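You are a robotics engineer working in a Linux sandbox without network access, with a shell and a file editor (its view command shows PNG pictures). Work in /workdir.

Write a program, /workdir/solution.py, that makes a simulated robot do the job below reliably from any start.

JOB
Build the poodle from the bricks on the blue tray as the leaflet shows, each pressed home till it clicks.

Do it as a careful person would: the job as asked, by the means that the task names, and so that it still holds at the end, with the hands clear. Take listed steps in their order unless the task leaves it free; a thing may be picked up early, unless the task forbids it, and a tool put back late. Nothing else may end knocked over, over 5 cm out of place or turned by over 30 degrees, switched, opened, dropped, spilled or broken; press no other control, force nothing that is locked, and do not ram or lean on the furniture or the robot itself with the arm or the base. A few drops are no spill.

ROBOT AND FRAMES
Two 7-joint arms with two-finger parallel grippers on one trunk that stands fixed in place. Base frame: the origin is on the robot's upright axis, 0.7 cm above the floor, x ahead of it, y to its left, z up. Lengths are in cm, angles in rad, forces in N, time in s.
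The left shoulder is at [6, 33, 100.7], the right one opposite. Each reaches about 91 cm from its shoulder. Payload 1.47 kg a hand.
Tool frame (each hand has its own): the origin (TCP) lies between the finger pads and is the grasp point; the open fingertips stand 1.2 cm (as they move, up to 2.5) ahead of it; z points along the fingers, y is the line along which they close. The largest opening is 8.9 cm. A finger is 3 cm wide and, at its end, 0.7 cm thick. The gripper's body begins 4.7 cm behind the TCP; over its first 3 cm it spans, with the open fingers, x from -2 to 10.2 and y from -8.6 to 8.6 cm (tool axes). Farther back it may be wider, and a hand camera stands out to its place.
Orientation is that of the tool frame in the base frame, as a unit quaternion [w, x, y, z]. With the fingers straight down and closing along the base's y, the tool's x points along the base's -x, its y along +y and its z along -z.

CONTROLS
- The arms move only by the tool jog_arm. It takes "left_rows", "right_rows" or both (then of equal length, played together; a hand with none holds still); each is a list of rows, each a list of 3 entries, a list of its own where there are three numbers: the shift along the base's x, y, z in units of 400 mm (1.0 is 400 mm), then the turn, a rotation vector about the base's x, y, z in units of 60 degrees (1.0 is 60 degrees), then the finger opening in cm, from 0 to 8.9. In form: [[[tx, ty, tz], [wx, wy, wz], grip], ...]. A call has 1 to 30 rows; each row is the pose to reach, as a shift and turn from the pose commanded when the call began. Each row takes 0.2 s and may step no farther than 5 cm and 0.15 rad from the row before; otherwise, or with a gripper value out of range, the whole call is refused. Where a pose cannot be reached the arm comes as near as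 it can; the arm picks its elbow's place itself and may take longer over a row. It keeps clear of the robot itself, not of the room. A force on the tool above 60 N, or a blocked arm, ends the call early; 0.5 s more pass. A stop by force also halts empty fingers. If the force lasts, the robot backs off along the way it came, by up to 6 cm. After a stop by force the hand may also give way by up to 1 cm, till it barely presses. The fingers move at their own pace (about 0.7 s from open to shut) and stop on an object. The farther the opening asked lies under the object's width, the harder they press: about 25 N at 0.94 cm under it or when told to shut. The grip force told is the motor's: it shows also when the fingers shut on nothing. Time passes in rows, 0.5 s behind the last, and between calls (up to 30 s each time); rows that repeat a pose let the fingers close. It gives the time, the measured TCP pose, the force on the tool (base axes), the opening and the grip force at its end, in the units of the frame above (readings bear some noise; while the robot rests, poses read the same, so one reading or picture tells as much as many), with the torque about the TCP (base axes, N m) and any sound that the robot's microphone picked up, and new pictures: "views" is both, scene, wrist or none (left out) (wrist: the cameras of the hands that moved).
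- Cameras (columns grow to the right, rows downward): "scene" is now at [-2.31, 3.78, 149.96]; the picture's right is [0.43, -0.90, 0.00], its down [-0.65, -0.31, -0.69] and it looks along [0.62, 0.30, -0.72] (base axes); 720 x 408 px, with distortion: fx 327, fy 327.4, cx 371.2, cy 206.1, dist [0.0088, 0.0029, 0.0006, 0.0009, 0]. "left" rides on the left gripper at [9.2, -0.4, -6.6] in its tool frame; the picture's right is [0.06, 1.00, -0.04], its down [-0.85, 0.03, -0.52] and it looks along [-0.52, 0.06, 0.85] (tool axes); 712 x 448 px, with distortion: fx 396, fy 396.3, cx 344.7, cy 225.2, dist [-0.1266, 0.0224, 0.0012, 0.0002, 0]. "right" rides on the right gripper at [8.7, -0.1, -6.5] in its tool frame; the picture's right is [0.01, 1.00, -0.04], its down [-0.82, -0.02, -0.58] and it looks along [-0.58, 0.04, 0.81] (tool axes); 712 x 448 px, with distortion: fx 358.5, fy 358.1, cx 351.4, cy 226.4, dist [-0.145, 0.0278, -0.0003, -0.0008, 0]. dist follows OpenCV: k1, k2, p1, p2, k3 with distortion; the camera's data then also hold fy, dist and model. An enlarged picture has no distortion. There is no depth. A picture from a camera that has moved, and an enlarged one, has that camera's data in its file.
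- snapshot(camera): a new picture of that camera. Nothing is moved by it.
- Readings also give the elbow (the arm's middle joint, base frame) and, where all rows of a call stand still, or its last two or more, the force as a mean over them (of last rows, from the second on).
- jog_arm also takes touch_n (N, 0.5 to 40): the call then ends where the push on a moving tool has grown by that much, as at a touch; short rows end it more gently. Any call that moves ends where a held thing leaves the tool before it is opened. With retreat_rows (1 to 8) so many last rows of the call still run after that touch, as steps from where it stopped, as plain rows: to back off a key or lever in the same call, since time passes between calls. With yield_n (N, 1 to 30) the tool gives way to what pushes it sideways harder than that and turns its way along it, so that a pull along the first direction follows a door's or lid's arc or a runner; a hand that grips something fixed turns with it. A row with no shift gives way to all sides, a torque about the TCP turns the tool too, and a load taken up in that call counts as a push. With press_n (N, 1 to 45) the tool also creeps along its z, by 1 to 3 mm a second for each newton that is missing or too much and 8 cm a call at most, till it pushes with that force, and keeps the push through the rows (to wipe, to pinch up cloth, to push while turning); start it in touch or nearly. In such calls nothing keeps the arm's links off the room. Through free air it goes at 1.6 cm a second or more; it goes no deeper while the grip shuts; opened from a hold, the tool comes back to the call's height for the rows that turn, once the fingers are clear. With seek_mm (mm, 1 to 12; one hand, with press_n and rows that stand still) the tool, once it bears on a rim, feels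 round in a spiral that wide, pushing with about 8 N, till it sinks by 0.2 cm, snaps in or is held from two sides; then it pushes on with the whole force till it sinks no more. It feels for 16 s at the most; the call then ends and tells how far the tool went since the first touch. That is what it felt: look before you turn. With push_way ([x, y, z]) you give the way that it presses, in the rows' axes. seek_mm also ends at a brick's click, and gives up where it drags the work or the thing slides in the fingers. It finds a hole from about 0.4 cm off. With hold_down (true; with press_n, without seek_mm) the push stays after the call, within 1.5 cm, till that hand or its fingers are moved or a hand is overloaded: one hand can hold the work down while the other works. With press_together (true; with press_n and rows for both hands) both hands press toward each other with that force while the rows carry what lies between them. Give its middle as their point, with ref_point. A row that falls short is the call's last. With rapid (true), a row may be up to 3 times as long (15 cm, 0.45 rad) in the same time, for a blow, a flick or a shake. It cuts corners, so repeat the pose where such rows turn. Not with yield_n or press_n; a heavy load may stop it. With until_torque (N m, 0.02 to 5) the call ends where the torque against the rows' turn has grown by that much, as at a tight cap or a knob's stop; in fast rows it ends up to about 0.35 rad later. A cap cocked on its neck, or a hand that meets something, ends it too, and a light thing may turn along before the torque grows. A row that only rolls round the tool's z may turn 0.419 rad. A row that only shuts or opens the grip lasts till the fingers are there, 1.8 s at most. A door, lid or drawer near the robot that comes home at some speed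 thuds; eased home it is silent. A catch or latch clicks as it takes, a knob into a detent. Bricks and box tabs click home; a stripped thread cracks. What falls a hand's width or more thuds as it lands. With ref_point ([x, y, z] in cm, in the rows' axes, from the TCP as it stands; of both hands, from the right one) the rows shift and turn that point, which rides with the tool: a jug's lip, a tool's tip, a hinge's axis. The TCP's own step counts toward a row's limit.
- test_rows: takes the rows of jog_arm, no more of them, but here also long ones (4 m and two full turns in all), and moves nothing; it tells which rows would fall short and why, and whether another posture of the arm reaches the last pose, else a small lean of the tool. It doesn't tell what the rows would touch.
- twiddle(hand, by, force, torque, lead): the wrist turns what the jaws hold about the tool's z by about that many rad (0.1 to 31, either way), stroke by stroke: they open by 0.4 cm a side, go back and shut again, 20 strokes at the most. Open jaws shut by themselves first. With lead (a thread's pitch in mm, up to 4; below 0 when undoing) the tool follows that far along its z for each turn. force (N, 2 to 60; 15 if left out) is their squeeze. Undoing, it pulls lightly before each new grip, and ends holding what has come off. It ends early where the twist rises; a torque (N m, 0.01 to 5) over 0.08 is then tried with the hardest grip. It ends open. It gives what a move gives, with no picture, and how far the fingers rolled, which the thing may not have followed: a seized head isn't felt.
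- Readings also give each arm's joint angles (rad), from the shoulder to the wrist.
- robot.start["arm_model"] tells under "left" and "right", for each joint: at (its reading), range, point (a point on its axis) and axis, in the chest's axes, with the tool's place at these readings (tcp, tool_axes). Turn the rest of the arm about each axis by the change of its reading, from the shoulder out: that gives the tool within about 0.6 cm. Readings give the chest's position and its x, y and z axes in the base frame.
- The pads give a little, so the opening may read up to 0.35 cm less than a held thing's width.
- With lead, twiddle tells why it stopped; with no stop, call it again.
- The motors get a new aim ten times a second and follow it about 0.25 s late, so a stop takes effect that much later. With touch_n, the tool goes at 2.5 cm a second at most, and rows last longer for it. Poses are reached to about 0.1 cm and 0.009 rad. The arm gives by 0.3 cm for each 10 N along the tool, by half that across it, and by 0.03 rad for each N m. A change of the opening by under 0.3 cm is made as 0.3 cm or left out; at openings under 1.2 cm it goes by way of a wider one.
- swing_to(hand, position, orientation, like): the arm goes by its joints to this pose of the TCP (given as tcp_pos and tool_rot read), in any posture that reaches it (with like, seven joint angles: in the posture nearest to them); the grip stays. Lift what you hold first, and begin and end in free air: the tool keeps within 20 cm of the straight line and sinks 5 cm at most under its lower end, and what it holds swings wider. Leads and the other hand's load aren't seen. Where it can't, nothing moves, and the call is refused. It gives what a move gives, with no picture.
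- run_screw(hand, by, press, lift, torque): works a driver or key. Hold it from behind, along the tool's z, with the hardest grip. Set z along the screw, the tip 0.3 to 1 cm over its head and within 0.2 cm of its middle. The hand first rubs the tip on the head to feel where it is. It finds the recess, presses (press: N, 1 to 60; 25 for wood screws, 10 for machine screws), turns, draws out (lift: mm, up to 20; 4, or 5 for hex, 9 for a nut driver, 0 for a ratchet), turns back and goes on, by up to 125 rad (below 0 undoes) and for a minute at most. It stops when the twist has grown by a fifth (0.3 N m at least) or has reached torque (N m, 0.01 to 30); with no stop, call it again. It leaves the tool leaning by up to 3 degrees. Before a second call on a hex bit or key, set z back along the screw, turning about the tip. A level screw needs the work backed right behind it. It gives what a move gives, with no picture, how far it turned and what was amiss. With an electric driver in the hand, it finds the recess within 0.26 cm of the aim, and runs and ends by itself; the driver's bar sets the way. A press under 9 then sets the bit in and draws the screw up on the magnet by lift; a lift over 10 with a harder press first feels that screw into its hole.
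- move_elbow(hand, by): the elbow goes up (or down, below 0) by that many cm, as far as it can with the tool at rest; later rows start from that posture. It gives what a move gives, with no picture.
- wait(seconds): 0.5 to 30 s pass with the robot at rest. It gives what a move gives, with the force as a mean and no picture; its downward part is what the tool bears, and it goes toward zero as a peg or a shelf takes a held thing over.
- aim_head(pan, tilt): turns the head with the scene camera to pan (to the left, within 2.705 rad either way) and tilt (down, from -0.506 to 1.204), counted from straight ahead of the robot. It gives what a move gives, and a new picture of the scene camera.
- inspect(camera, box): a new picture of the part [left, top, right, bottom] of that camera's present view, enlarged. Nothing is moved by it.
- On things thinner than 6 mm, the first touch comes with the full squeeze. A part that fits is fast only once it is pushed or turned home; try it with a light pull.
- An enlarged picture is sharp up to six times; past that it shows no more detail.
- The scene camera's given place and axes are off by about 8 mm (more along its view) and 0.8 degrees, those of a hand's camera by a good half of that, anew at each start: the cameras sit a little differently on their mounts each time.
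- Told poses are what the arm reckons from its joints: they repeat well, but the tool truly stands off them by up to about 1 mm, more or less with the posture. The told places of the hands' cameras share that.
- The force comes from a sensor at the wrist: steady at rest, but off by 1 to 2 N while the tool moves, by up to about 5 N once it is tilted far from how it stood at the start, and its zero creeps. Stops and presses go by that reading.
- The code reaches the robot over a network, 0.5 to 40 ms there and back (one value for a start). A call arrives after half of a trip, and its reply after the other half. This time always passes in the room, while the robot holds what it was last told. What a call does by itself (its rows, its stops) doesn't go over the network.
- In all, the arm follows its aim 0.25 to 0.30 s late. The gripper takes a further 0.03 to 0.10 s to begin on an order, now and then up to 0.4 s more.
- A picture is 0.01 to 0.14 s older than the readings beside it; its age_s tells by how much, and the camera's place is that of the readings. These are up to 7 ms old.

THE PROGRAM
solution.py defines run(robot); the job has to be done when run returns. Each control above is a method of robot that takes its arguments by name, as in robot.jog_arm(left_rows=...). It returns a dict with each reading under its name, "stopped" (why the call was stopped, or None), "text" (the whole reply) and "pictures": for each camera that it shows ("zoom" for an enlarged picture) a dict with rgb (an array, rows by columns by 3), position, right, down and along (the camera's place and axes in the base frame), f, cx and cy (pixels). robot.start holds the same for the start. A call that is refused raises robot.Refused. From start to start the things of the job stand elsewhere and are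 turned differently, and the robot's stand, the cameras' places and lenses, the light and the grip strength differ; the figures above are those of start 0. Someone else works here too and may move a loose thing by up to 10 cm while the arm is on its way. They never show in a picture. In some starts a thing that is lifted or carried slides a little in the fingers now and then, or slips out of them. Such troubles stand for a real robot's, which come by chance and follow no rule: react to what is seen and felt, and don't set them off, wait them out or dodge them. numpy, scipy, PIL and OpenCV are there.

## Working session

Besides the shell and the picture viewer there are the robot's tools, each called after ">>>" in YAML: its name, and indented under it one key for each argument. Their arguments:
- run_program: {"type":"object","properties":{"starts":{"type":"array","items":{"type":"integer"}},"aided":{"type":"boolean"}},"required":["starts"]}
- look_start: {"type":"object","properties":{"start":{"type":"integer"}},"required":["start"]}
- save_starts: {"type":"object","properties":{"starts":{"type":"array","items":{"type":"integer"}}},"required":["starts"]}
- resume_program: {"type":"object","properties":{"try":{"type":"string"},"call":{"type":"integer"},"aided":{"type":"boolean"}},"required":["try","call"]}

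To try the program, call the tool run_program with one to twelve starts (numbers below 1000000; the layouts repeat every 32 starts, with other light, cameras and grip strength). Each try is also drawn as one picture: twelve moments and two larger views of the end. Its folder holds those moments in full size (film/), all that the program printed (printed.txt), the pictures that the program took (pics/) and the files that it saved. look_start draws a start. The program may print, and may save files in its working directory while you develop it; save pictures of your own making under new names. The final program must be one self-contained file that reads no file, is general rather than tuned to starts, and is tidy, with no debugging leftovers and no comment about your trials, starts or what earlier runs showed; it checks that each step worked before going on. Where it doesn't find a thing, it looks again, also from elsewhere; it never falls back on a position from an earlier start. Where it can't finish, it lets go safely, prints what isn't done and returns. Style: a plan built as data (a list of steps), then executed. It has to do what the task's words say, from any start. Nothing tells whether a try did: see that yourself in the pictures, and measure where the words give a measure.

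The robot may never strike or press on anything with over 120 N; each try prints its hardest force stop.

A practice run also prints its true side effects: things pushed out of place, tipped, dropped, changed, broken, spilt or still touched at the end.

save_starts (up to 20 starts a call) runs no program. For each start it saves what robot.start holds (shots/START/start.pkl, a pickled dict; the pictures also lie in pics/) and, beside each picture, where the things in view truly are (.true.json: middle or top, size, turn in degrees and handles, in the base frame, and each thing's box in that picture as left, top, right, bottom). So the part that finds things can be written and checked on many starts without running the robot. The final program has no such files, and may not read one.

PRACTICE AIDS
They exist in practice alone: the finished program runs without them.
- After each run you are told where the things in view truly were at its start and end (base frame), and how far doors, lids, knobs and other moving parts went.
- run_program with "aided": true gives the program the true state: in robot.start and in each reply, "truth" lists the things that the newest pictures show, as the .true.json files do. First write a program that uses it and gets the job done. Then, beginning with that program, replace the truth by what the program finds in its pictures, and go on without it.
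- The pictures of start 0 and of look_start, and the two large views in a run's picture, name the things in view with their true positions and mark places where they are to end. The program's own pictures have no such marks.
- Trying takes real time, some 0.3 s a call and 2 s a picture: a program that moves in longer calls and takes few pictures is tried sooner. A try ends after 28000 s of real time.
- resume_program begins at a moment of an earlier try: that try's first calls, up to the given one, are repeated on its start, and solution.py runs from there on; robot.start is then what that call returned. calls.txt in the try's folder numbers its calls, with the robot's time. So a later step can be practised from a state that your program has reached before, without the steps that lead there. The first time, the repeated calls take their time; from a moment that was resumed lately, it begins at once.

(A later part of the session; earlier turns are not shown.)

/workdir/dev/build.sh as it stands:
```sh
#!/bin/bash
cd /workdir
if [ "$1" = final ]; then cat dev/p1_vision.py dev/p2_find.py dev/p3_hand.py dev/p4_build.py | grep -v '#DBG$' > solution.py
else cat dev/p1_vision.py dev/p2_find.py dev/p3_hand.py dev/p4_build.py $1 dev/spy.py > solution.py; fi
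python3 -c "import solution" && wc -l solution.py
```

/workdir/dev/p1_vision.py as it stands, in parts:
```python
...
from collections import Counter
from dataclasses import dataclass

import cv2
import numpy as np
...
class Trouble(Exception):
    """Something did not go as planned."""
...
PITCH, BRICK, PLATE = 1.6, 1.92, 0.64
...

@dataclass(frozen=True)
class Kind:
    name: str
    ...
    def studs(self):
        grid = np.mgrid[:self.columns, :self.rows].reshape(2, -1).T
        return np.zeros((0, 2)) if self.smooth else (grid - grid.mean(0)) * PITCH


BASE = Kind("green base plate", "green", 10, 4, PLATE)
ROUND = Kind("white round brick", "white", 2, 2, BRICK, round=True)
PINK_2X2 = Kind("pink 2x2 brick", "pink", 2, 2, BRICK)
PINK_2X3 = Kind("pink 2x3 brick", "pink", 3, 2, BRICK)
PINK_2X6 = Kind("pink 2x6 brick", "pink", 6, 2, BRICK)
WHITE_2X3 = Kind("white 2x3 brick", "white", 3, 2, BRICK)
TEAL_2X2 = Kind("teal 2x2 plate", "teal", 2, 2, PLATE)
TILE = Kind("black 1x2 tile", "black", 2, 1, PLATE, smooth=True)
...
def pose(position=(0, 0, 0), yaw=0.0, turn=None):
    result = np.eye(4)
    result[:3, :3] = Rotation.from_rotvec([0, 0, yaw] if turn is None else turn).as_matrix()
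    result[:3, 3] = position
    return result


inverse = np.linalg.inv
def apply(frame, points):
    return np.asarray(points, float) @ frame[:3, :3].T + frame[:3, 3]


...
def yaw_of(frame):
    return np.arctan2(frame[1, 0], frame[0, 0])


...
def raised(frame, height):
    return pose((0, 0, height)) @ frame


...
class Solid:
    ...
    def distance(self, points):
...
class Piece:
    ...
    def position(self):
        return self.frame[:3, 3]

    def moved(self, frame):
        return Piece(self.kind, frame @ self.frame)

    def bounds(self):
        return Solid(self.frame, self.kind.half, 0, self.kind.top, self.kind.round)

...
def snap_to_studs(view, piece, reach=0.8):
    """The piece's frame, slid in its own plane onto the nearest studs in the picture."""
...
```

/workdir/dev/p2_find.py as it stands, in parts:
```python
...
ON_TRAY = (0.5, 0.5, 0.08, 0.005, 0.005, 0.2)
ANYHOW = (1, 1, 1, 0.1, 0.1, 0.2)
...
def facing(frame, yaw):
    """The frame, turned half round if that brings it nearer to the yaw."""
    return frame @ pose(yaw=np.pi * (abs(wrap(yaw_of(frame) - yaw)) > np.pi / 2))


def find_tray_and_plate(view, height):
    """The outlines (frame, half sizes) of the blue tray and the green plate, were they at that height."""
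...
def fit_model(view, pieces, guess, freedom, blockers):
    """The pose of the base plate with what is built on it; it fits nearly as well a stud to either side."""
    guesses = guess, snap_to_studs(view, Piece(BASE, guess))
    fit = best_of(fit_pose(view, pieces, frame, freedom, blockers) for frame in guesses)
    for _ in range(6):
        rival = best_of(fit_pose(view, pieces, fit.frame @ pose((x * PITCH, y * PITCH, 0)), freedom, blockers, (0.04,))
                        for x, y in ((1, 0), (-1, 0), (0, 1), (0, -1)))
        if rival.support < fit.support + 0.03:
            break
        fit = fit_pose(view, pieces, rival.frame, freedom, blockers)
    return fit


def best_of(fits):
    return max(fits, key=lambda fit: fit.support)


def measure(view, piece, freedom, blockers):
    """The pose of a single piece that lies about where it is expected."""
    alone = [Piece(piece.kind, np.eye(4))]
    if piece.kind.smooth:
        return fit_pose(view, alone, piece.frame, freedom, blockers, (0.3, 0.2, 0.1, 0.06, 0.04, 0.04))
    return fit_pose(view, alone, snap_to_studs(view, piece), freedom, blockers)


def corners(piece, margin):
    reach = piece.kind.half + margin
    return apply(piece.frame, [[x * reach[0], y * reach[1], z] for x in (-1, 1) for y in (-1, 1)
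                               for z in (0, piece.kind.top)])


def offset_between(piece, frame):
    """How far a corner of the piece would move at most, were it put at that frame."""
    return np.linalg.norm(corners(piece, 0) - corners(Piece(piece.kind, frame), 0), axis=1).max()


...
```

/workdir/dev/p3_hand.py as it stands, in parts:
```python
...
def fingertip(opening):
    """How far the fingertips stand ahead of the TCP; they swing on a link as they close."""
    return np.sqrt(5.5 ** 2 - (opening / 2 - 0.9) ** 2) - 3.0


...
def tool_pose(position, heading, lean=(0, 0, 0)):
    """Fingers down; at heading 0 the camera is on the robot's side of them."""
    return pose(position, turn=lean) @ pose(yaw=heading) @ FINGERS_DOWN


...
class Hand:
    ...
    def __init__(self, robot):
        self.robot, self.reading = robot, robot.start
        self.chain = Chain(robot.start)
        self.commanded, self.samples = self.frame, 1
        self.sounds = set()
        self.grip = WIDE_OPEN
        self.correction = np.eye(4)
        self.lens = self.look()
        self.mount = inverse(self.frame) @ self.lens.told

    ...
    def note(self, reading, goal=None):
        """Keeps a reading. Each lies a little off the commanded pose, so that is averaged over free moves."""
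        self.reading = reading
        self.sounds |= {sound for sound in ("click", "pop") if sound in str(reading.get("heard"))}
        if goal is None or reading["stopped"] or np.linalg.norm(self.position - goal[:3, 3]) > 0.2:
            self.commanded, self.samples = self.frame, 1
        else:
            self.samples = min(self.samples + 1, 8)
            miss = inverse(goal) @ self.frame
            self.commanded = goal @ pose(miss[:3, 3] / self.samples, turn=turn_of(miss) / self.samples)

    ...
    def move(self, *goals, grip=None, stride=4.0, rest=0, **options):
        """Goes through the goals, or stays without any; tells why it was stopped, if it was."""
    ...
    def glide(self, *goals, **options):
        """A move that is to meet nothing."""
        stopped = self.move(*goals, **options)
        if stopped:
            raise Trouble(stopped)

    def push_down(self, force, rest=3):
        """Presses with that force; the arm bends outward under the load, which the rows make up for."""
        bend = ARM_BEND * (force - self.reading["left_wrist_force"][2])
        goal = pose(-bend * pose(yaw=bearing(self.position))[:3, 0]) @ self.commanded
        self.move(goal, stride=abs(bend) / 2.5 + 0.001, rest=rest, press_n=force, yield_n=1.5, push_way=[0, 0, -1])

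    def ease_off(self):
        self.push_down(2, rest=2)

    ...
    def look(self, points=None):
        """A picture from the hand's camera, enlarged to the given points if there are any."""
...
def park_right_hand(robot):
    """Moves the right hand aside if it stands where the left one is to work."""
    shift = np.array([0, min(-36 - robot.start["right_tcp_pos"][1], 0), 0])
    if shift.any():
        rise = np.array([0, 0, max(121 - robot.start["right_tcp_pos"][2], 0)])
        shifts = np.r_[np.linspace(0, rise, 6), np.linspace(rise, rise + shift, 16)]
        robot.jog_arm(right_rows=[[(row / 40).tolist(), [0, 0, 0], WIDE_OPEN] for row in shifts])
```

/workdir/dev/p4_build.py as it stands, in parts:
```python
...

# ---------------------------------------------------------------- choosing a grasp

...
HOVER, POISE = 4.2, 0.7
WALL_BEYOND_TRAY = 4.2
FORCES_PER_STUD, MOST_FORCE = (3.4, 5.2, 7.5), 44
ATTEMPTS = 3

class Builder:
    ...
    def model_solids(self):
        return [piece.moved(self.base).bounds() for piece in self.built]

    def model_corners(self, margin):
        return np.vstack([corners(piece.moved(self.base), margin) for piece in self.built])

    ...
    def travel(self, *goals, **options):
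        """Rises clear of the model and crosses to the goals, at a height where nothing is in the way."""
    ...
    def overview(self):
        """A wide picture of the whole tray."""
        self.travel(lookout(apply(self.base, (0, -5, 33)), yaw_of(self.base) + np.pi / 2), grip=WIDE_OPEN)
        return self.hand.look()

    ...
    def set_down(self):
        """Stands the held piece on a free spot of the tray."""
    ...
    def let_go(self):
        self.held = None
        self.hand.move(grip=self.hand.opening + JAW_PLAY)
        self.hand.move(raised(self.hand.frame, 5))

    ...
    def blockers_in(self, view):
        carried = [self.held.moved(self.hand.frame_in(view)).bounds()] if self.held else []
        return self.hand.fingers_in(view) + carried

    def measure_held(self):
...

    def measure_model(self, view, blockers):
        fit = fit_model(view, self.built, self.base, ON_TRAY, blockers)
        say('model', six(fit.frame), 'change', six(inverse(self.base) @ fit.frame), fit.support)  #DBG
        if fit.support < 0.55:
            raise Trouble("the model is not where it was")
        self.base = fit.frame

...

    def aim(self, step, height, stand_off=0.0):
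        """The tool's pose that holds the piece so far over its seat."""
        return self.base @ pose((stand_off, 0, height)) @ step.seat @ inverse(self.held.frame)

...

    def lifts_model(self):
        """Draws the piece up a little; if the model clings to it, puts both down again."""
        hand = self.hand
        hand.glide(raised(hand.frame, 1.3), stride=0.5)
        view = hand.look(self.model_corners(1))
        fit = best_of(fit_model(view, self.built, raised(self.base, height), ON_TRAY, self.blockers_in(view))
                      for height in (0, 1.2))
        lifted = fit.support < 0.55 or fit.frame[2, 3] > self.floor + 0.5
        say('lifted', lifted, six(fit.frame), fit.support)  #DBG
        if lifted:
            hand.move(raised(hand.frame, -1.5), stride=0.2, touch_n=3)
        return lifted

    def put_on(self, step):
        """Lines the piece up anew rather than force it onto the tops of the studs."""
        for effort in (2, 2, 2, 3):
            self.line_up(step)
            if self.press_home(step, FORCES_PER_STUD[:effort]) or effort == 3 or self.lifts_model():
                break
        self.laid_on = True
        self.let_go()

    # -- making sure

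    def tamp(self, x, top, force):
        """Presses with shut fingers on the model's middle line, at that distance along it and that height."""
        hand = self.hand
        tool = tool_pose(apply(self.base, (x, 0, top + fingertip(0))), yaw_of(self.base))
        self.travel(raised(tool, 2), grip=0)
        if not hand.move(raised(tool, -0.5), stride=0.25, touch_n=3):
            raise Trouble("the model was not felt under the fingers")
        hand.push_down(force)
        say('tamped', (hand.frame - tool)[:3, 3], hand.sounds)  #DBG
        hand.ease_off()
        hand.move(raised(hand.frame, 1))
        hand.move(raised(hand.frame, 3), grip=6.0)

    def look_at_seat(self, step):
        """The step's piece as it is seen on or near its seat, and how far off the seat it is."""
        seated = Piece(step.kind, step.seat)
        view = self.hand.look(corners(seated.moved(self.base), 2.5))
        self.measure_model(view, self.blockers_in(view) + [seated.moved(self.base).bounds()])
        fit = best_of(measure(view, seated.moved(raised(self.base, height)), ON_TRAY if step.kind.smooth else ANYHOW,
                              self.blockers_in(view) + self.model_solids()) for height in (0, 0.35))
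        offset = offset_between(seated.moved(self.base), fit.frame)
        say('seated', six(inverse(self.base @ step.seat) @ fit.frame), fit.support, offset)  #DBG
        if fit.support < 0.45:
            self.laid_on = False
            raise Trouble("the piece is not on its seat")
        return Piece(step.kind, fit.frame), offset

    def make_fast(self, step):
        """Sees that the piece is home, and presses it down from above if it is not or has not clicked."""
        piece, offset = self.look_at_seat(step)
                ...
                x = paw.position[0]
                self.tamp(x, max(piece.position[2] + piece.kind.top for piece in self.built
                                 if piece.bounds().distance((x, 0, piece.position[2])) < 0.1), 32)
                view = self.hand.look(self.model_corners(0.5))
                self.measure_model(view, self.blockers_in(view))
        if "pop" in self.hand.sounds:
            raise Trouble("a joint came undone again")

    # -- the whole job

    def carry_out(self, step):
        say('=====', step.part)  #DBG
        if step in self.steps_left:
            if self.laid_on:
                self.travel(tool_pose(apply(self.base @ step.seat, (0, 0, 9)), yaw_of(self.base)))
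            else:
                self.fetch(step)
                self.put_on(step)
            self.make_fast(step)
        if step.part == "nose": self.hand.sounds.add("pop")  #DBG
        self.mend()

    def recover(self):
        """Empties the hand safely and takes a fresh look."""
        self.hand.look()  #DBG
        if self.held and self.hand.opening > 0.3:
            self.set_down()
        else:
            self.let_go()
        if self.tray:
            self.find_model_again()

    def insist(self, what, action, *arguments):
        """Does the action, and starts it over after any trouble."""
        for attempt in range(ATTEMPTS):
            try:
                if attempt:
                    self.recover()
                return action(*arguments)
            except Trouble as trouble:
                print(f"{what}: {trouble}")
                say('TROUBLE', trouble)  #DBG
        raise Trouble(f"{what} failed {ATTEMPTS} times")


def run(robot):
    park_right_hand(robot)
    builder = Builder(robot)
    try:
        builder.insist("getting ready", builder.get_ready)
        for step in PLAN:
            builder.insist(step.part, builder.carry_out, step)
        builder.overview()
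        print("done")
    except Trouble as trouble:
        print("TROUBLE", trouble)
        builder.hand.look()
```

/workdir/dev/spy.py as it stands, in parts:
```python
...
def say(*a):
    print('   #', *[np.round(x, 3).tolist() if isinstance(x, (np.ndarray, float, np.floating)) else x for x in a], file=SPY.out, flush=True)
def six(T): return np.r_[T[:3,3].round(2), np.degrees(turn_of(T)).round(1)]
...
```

```bash
cd /workdir && cp -r dev/p4_build.py dev/p4_old013.txt && python3 - <<'E'
import re
p='dev/p4_build.py'; s=open(p).read()
def rep(a,b,cnt=1):
    global s
    assert s.count(a)>=1,a
    s=s.replace(a,b)
def between(a,b,new):
    global s
    i=s.index(a); j=s.index(b,i); s=s[:i]+new+s[j:]
between('@dataclass(frozen=True)\nclass Step','# ---------------------------------------------------------------- choosing a grasp','''def column_x(column):
    """Where a stud column lies along the base plate; they count from 0 at the tail's end."""
    return (column - (BASE.columns - 1) / 2) * PITCH


@dataclass(frozen=True)
class Step:
    """One piece of the leaflet: where it sits, how many studs it takes, and where a finger can press on it."""
    part: str
    kind: Kind
    column: float
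    level: float
    studs: int = 4
    press_at: tuple = (0,)
    crosswise: bool = False
    stand_off: float = 0.0

    @property
    def seat(self):
        return pose((column_x(self.column), 0, self.level), np.pi / 2 * self.crosswise)


PLAN = [
    Step("hind paw", ROUND, 1.5, PLATE),
    Step("front paw", ROUND, 5.5, PLATE),
    Step("hind leg", PINK_2X2, 1.5, PLATE + BRICK),
    Step("front leg", PINK_2X2, 5.5, PLATE + BRICK),
    Step("body", PINK_2X6, 3.5, PLATE + 2 * BRICK, studs=8, press_at=(0, -2, 2)),
    Step("tail", ROUND, 1.5, PLATE + 3 * BRICK),
    Step("chest", WHITE_2X3, 5.0, PLATE + 3 * BRICK, studs=6),
    Step("collar", TEAL_2X2, 5.5, PLATE + 4 * BRICK),
    Step("head", PINK_2X3, 6.0, 2 * PLATE + 4 * BRICK, press_at=(-0.5,)),
    Step("topknot", ROUND, 5.5, 2 * PLATE + 5 * BRICK),
    Step("nose", TILE, 7.0, 2 * PLATE + 5 * BRICK, studs=2, press_at=(0.6,), crosswise=True, stand_off=0.2),
]

''')
rep("FORCES_PER_STUD, MOST_FORCE = (3.4, 5.2, 7.5), 44\n","""PUSH_PER_STUD, MOST_PUSH = (3.4, 5.2), 15
TAMP_PER_STUD, MOST_TAMP = (7, 10), 44
STUD_SEARCH = [0.05 * np.sqrt(k) * np.array([np.cos(2.4 * k), -np.sin(2.4 * k), 0]) for k in range(9)]
""")
between('    def aim(self, step','    def lifts_model','''    def aim(self, step, offset):
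        """The tool's pose that holds the piece so far from its seat."""
        return self.base @ pose(offset) @ step.seat @ inverse(self.held.frame)

    def line_up(self, step):
        """Brings the held piece just over its studs, by the camera."""
        self.travel(self.aim(step, (step.stand_off, 0, HOVER)))
        self.measure_held()
        self.look_at_model()
        self.hand.glide(*(self.aim(step, (step.stand_off, 0, height)) for height in (HOVER - 0.5, POISE)),
                        stride=0.5, rest=1, touch_n=4)
        self.measure_held()

    def press_on(self, step, offset):
        """Presses the piece till it clicks, but no harder than the grip bears; tells whether it took the studs."""
        hand, home = self.hand, self.aim(step, offset)
        hand.sounds["click"] = 0
        hand.move(*[raised(home, POISE)] * 2, raised(home, -0.3), stride=0.1, touch_n=3)
        say('touch', (hand.frame - self.aim(step, (0, 0, 0)))[:3, 3])  #DBG
        for force in PUSH_PER_STUD:
            if not hand.sounds["click"]:
                hand.push_down(min(force * step.studs, MOST_PUSH))
        hand.ease_off()
        say('pressed', (hand.frame - home)[:3, 3])  #DBG
        return hand.position[2] < home[2, 3] + 0.31

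''')
between('    def put_on(self','    # -- the whole job','''    def put_on(self, step):
        """Tries again a little to the side rather than force the piece onto the tops of the studs."""
        for offset in STUD_SEARCH:
            self.line_up(step)
            if self.press_on(step, offset) or self.lifts_model():
                break
        self.laid_on = True
        self.let_go()

    # -- pressing home

    def tamp(self, pieces, column, force):
        """Presses with shut fingers on the highest of the pieces at that column."""
        hand, x = self.hand, column_x(column)
        top = max(piece.position[2] + piece.kind.top for piece in pieces
                  if piece.bounds().distance((x, 0, piece.position[2])) < 0.5)
        tool = tool_pose(apply(self.base, (x, 0, top + fingertip(0))), yaw_of(self.base))
        self.travel(raised(tool, 2), grip=0)
        if not hand.move(raised(tool, -0.5), stride=0.25, touch_n=3):
            raise Trouble("the model was not felt under the fingers")
        hand.push_down(min(force, MOST_TAMP), rest=5)
        say('tamped', (hand.frame - tool)[:3, 3], dict(hand.sounds))  #DBG
        hand.ease_off()
        hand.move(raised(hand.frame, 1))
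        hand.move(raised(hand.frame, 3), grip=6.0)

    def look_at_seat(self, step):
        """The step's piece as it is seen on or near its seat, and how far off the seat it is."""
        seated = Piece(step.kind, step.seat)
        self.look_at_model(seated.moved(self.base).bounds())
        view = self.hand.look(corners(seated.moved(self.base), 2))
        fit = best_of(measure(view, seated.moved(raised(self.base, height)), ON_TRAY if step.kind.smooth else ANYHOW,
                              self.blockers_in(view) + self.model_solids()) for height in (0, 0.35))
        offset = offset_between(seated.moved(self.base), fit.frame)
        say('seated', six(inverse(self.base @ step.seat) @ fit.frame), fit.support, offset)  #DBG
        if fit.support < 0.45:
            self.laid_on = False
            raise Trouble("the piece is not on its seat")
        return Piece(step.kind, fit.frame), offset

    def press_home(self, step):
        """Sees that the piece is home, and presses it down from above if it is not or has not clicked."""
        seated = Piece(step.kind, step.seat)
        piece, offset = self.look_at_seat(step)
        for force, shift in product(TAMP_PER_STUD, step.press_at):
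            if offset < 0.7 and (offset > 0.18 or not self.hand.sounds["click"]):
                self.tamp([seated], step.column + shift, force * step.studs)
                piece, offset = self.look_at_seat(step)
        self.laid_on = False
        if offset > 0.25:
            self.loose.append(piece)
            raise Trouble("the piece does not go home")
        self.built.append(seated)

    def mend(self, step):
        """After the pop of a joint that came undone, presses on the newest piece and then over each paw."""
        sounds = self.hand.sounds
        if sounds["pop"]:
            self.tamp(self.built, step.column + step.press_at[0], PUSH_PER_STUD[-1] * step.studs)
            pops = sounds["pop"]
            for paw in PLAN[:2]:
                self.look_at_model()
                self.tamp(self.built, paw.column, TAMP_PER_STUD[-1] * paw.studs)
            sounds["pop"] -= pops
            self.look_at_model()
        if sounds["pop"]:
            raise Trouble("a joint came undone again")

''')
rep('''            self.make_fast(step)
        if step.part == "nose": self.hand.sounds.add("pop")  #DBG
        self.mend()''','''            self.press_home(step)
        self.mend(step)''')
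between('    def measure_model(','    def aim(self','''    def look_at_model(self, *ignored):
        """Measures where the model stands, since it slides on the tray as it is worked on."""
        view = self.hand.look(self.model_corners(0.7))
        fit = fit_model(view, self.built, self.base, ON_TRAY, [*self.blockers_in(view), *ignored])
        say('model', six(fit.frame), 'change', six(inverse(self.base) @ fit.frame), fit.support)  #DBG
        if fit.support < 0.55:
            raise Trouble("the model is not where it was")
        self.base = fit.frame

    def find_model_again(self):
        wide = self.overview()
        try:
            self.look_at_model()
        except Trouble:
            outline = find_tray_and_plate(wide, self.floor + PLATE)[1][0]
            self.base = facing(raised(outline, -PLATE), yaw_of(self.base))
            self.look_at_model()

''')
between('    def recover(self)','    def insist','''    def empty_hand(self):
        """Stands the piece on the tray if the fingers still hold it, and opens them."""
        self.hand.look()  #DBG
        if self.held:
            self.hand.move(rest=4)
        if self.held and self.hand.opening > 0.3:
            self.set_down()
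        else:
            self.let_go()

''')
rep('''                    self.recover()
''','''                    self.empty_hand()
                if attempt and self.tray:
                    self.find_model_again()
''')
rep('''        raise Trouble(f"{what} failed {ATTEMPTS} times")
''','''        raise Trouble(f"{what} failed {ATTEMPTS} times")

    def stand_clear(self):
        self.empty_hand()
        if self.tray:
            self.find_model_again()
''')
s=s[:s.index('def run(robot)')]+'''def run(robot):
    park_right_hand(robot)
    builder = Builder(robot)
    to_do = list(PLAN)
    try:
        builder.insist("getting ready", builder.get_ready)
        while to_do:
            builder.insist(to_do[0].part, builder.carry_out, to_do[0])
            to_do.pop(0)
    except Trouble as trouble:
        print(f"Giving up: {trouble}.")
    try:
        builder.stand_clear()
    except Trouble as trouble:
        print(f"The last look at the model failed: {trouble}.")
    print(f"Not done: {', '.join(step.part for step in to_do)}." if to_do else "All pieces are pressed home.")
'''
open(p,'w').write(s)

p='dev/p3_hand.py'; s=open(p).read()
rep("self.sounds = set()","self.sounds = Counter()")
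rep('''        self.sounds |= {sound for sound in ("click", "pop") if sound in str(reading.get("heard"))}
''','''        self.sounds.update(sound for sound in ("click", "pop") if sound in str(reading.get("heard")))
''')
open(p,'w').write(s)
p='dev/p1_vision.py'; s=open(p).read()
rep("from dataclasses import dataclass\n","from dataclasses import dataclass\nfrom itertools import product\n")
open(p,'w').write(s)
p='dev/p2_find.py'; s=open(p).read()
rep('''    guesses = guess, snap_to_studs(view, Piece(BASE, guess))
''','''    studded = [piece for piece in pieces if not piece.kind.smooth]
    guesses = [guess] + [snap_to_studs(view, piece.moved(guess)) @ inverse(piece.frame)
                         for piece in {studded[0], studded[-1]}]
''')
open(p,'w').write(s)
E
dev/build.sh
```

```text
1400 solution.py
```

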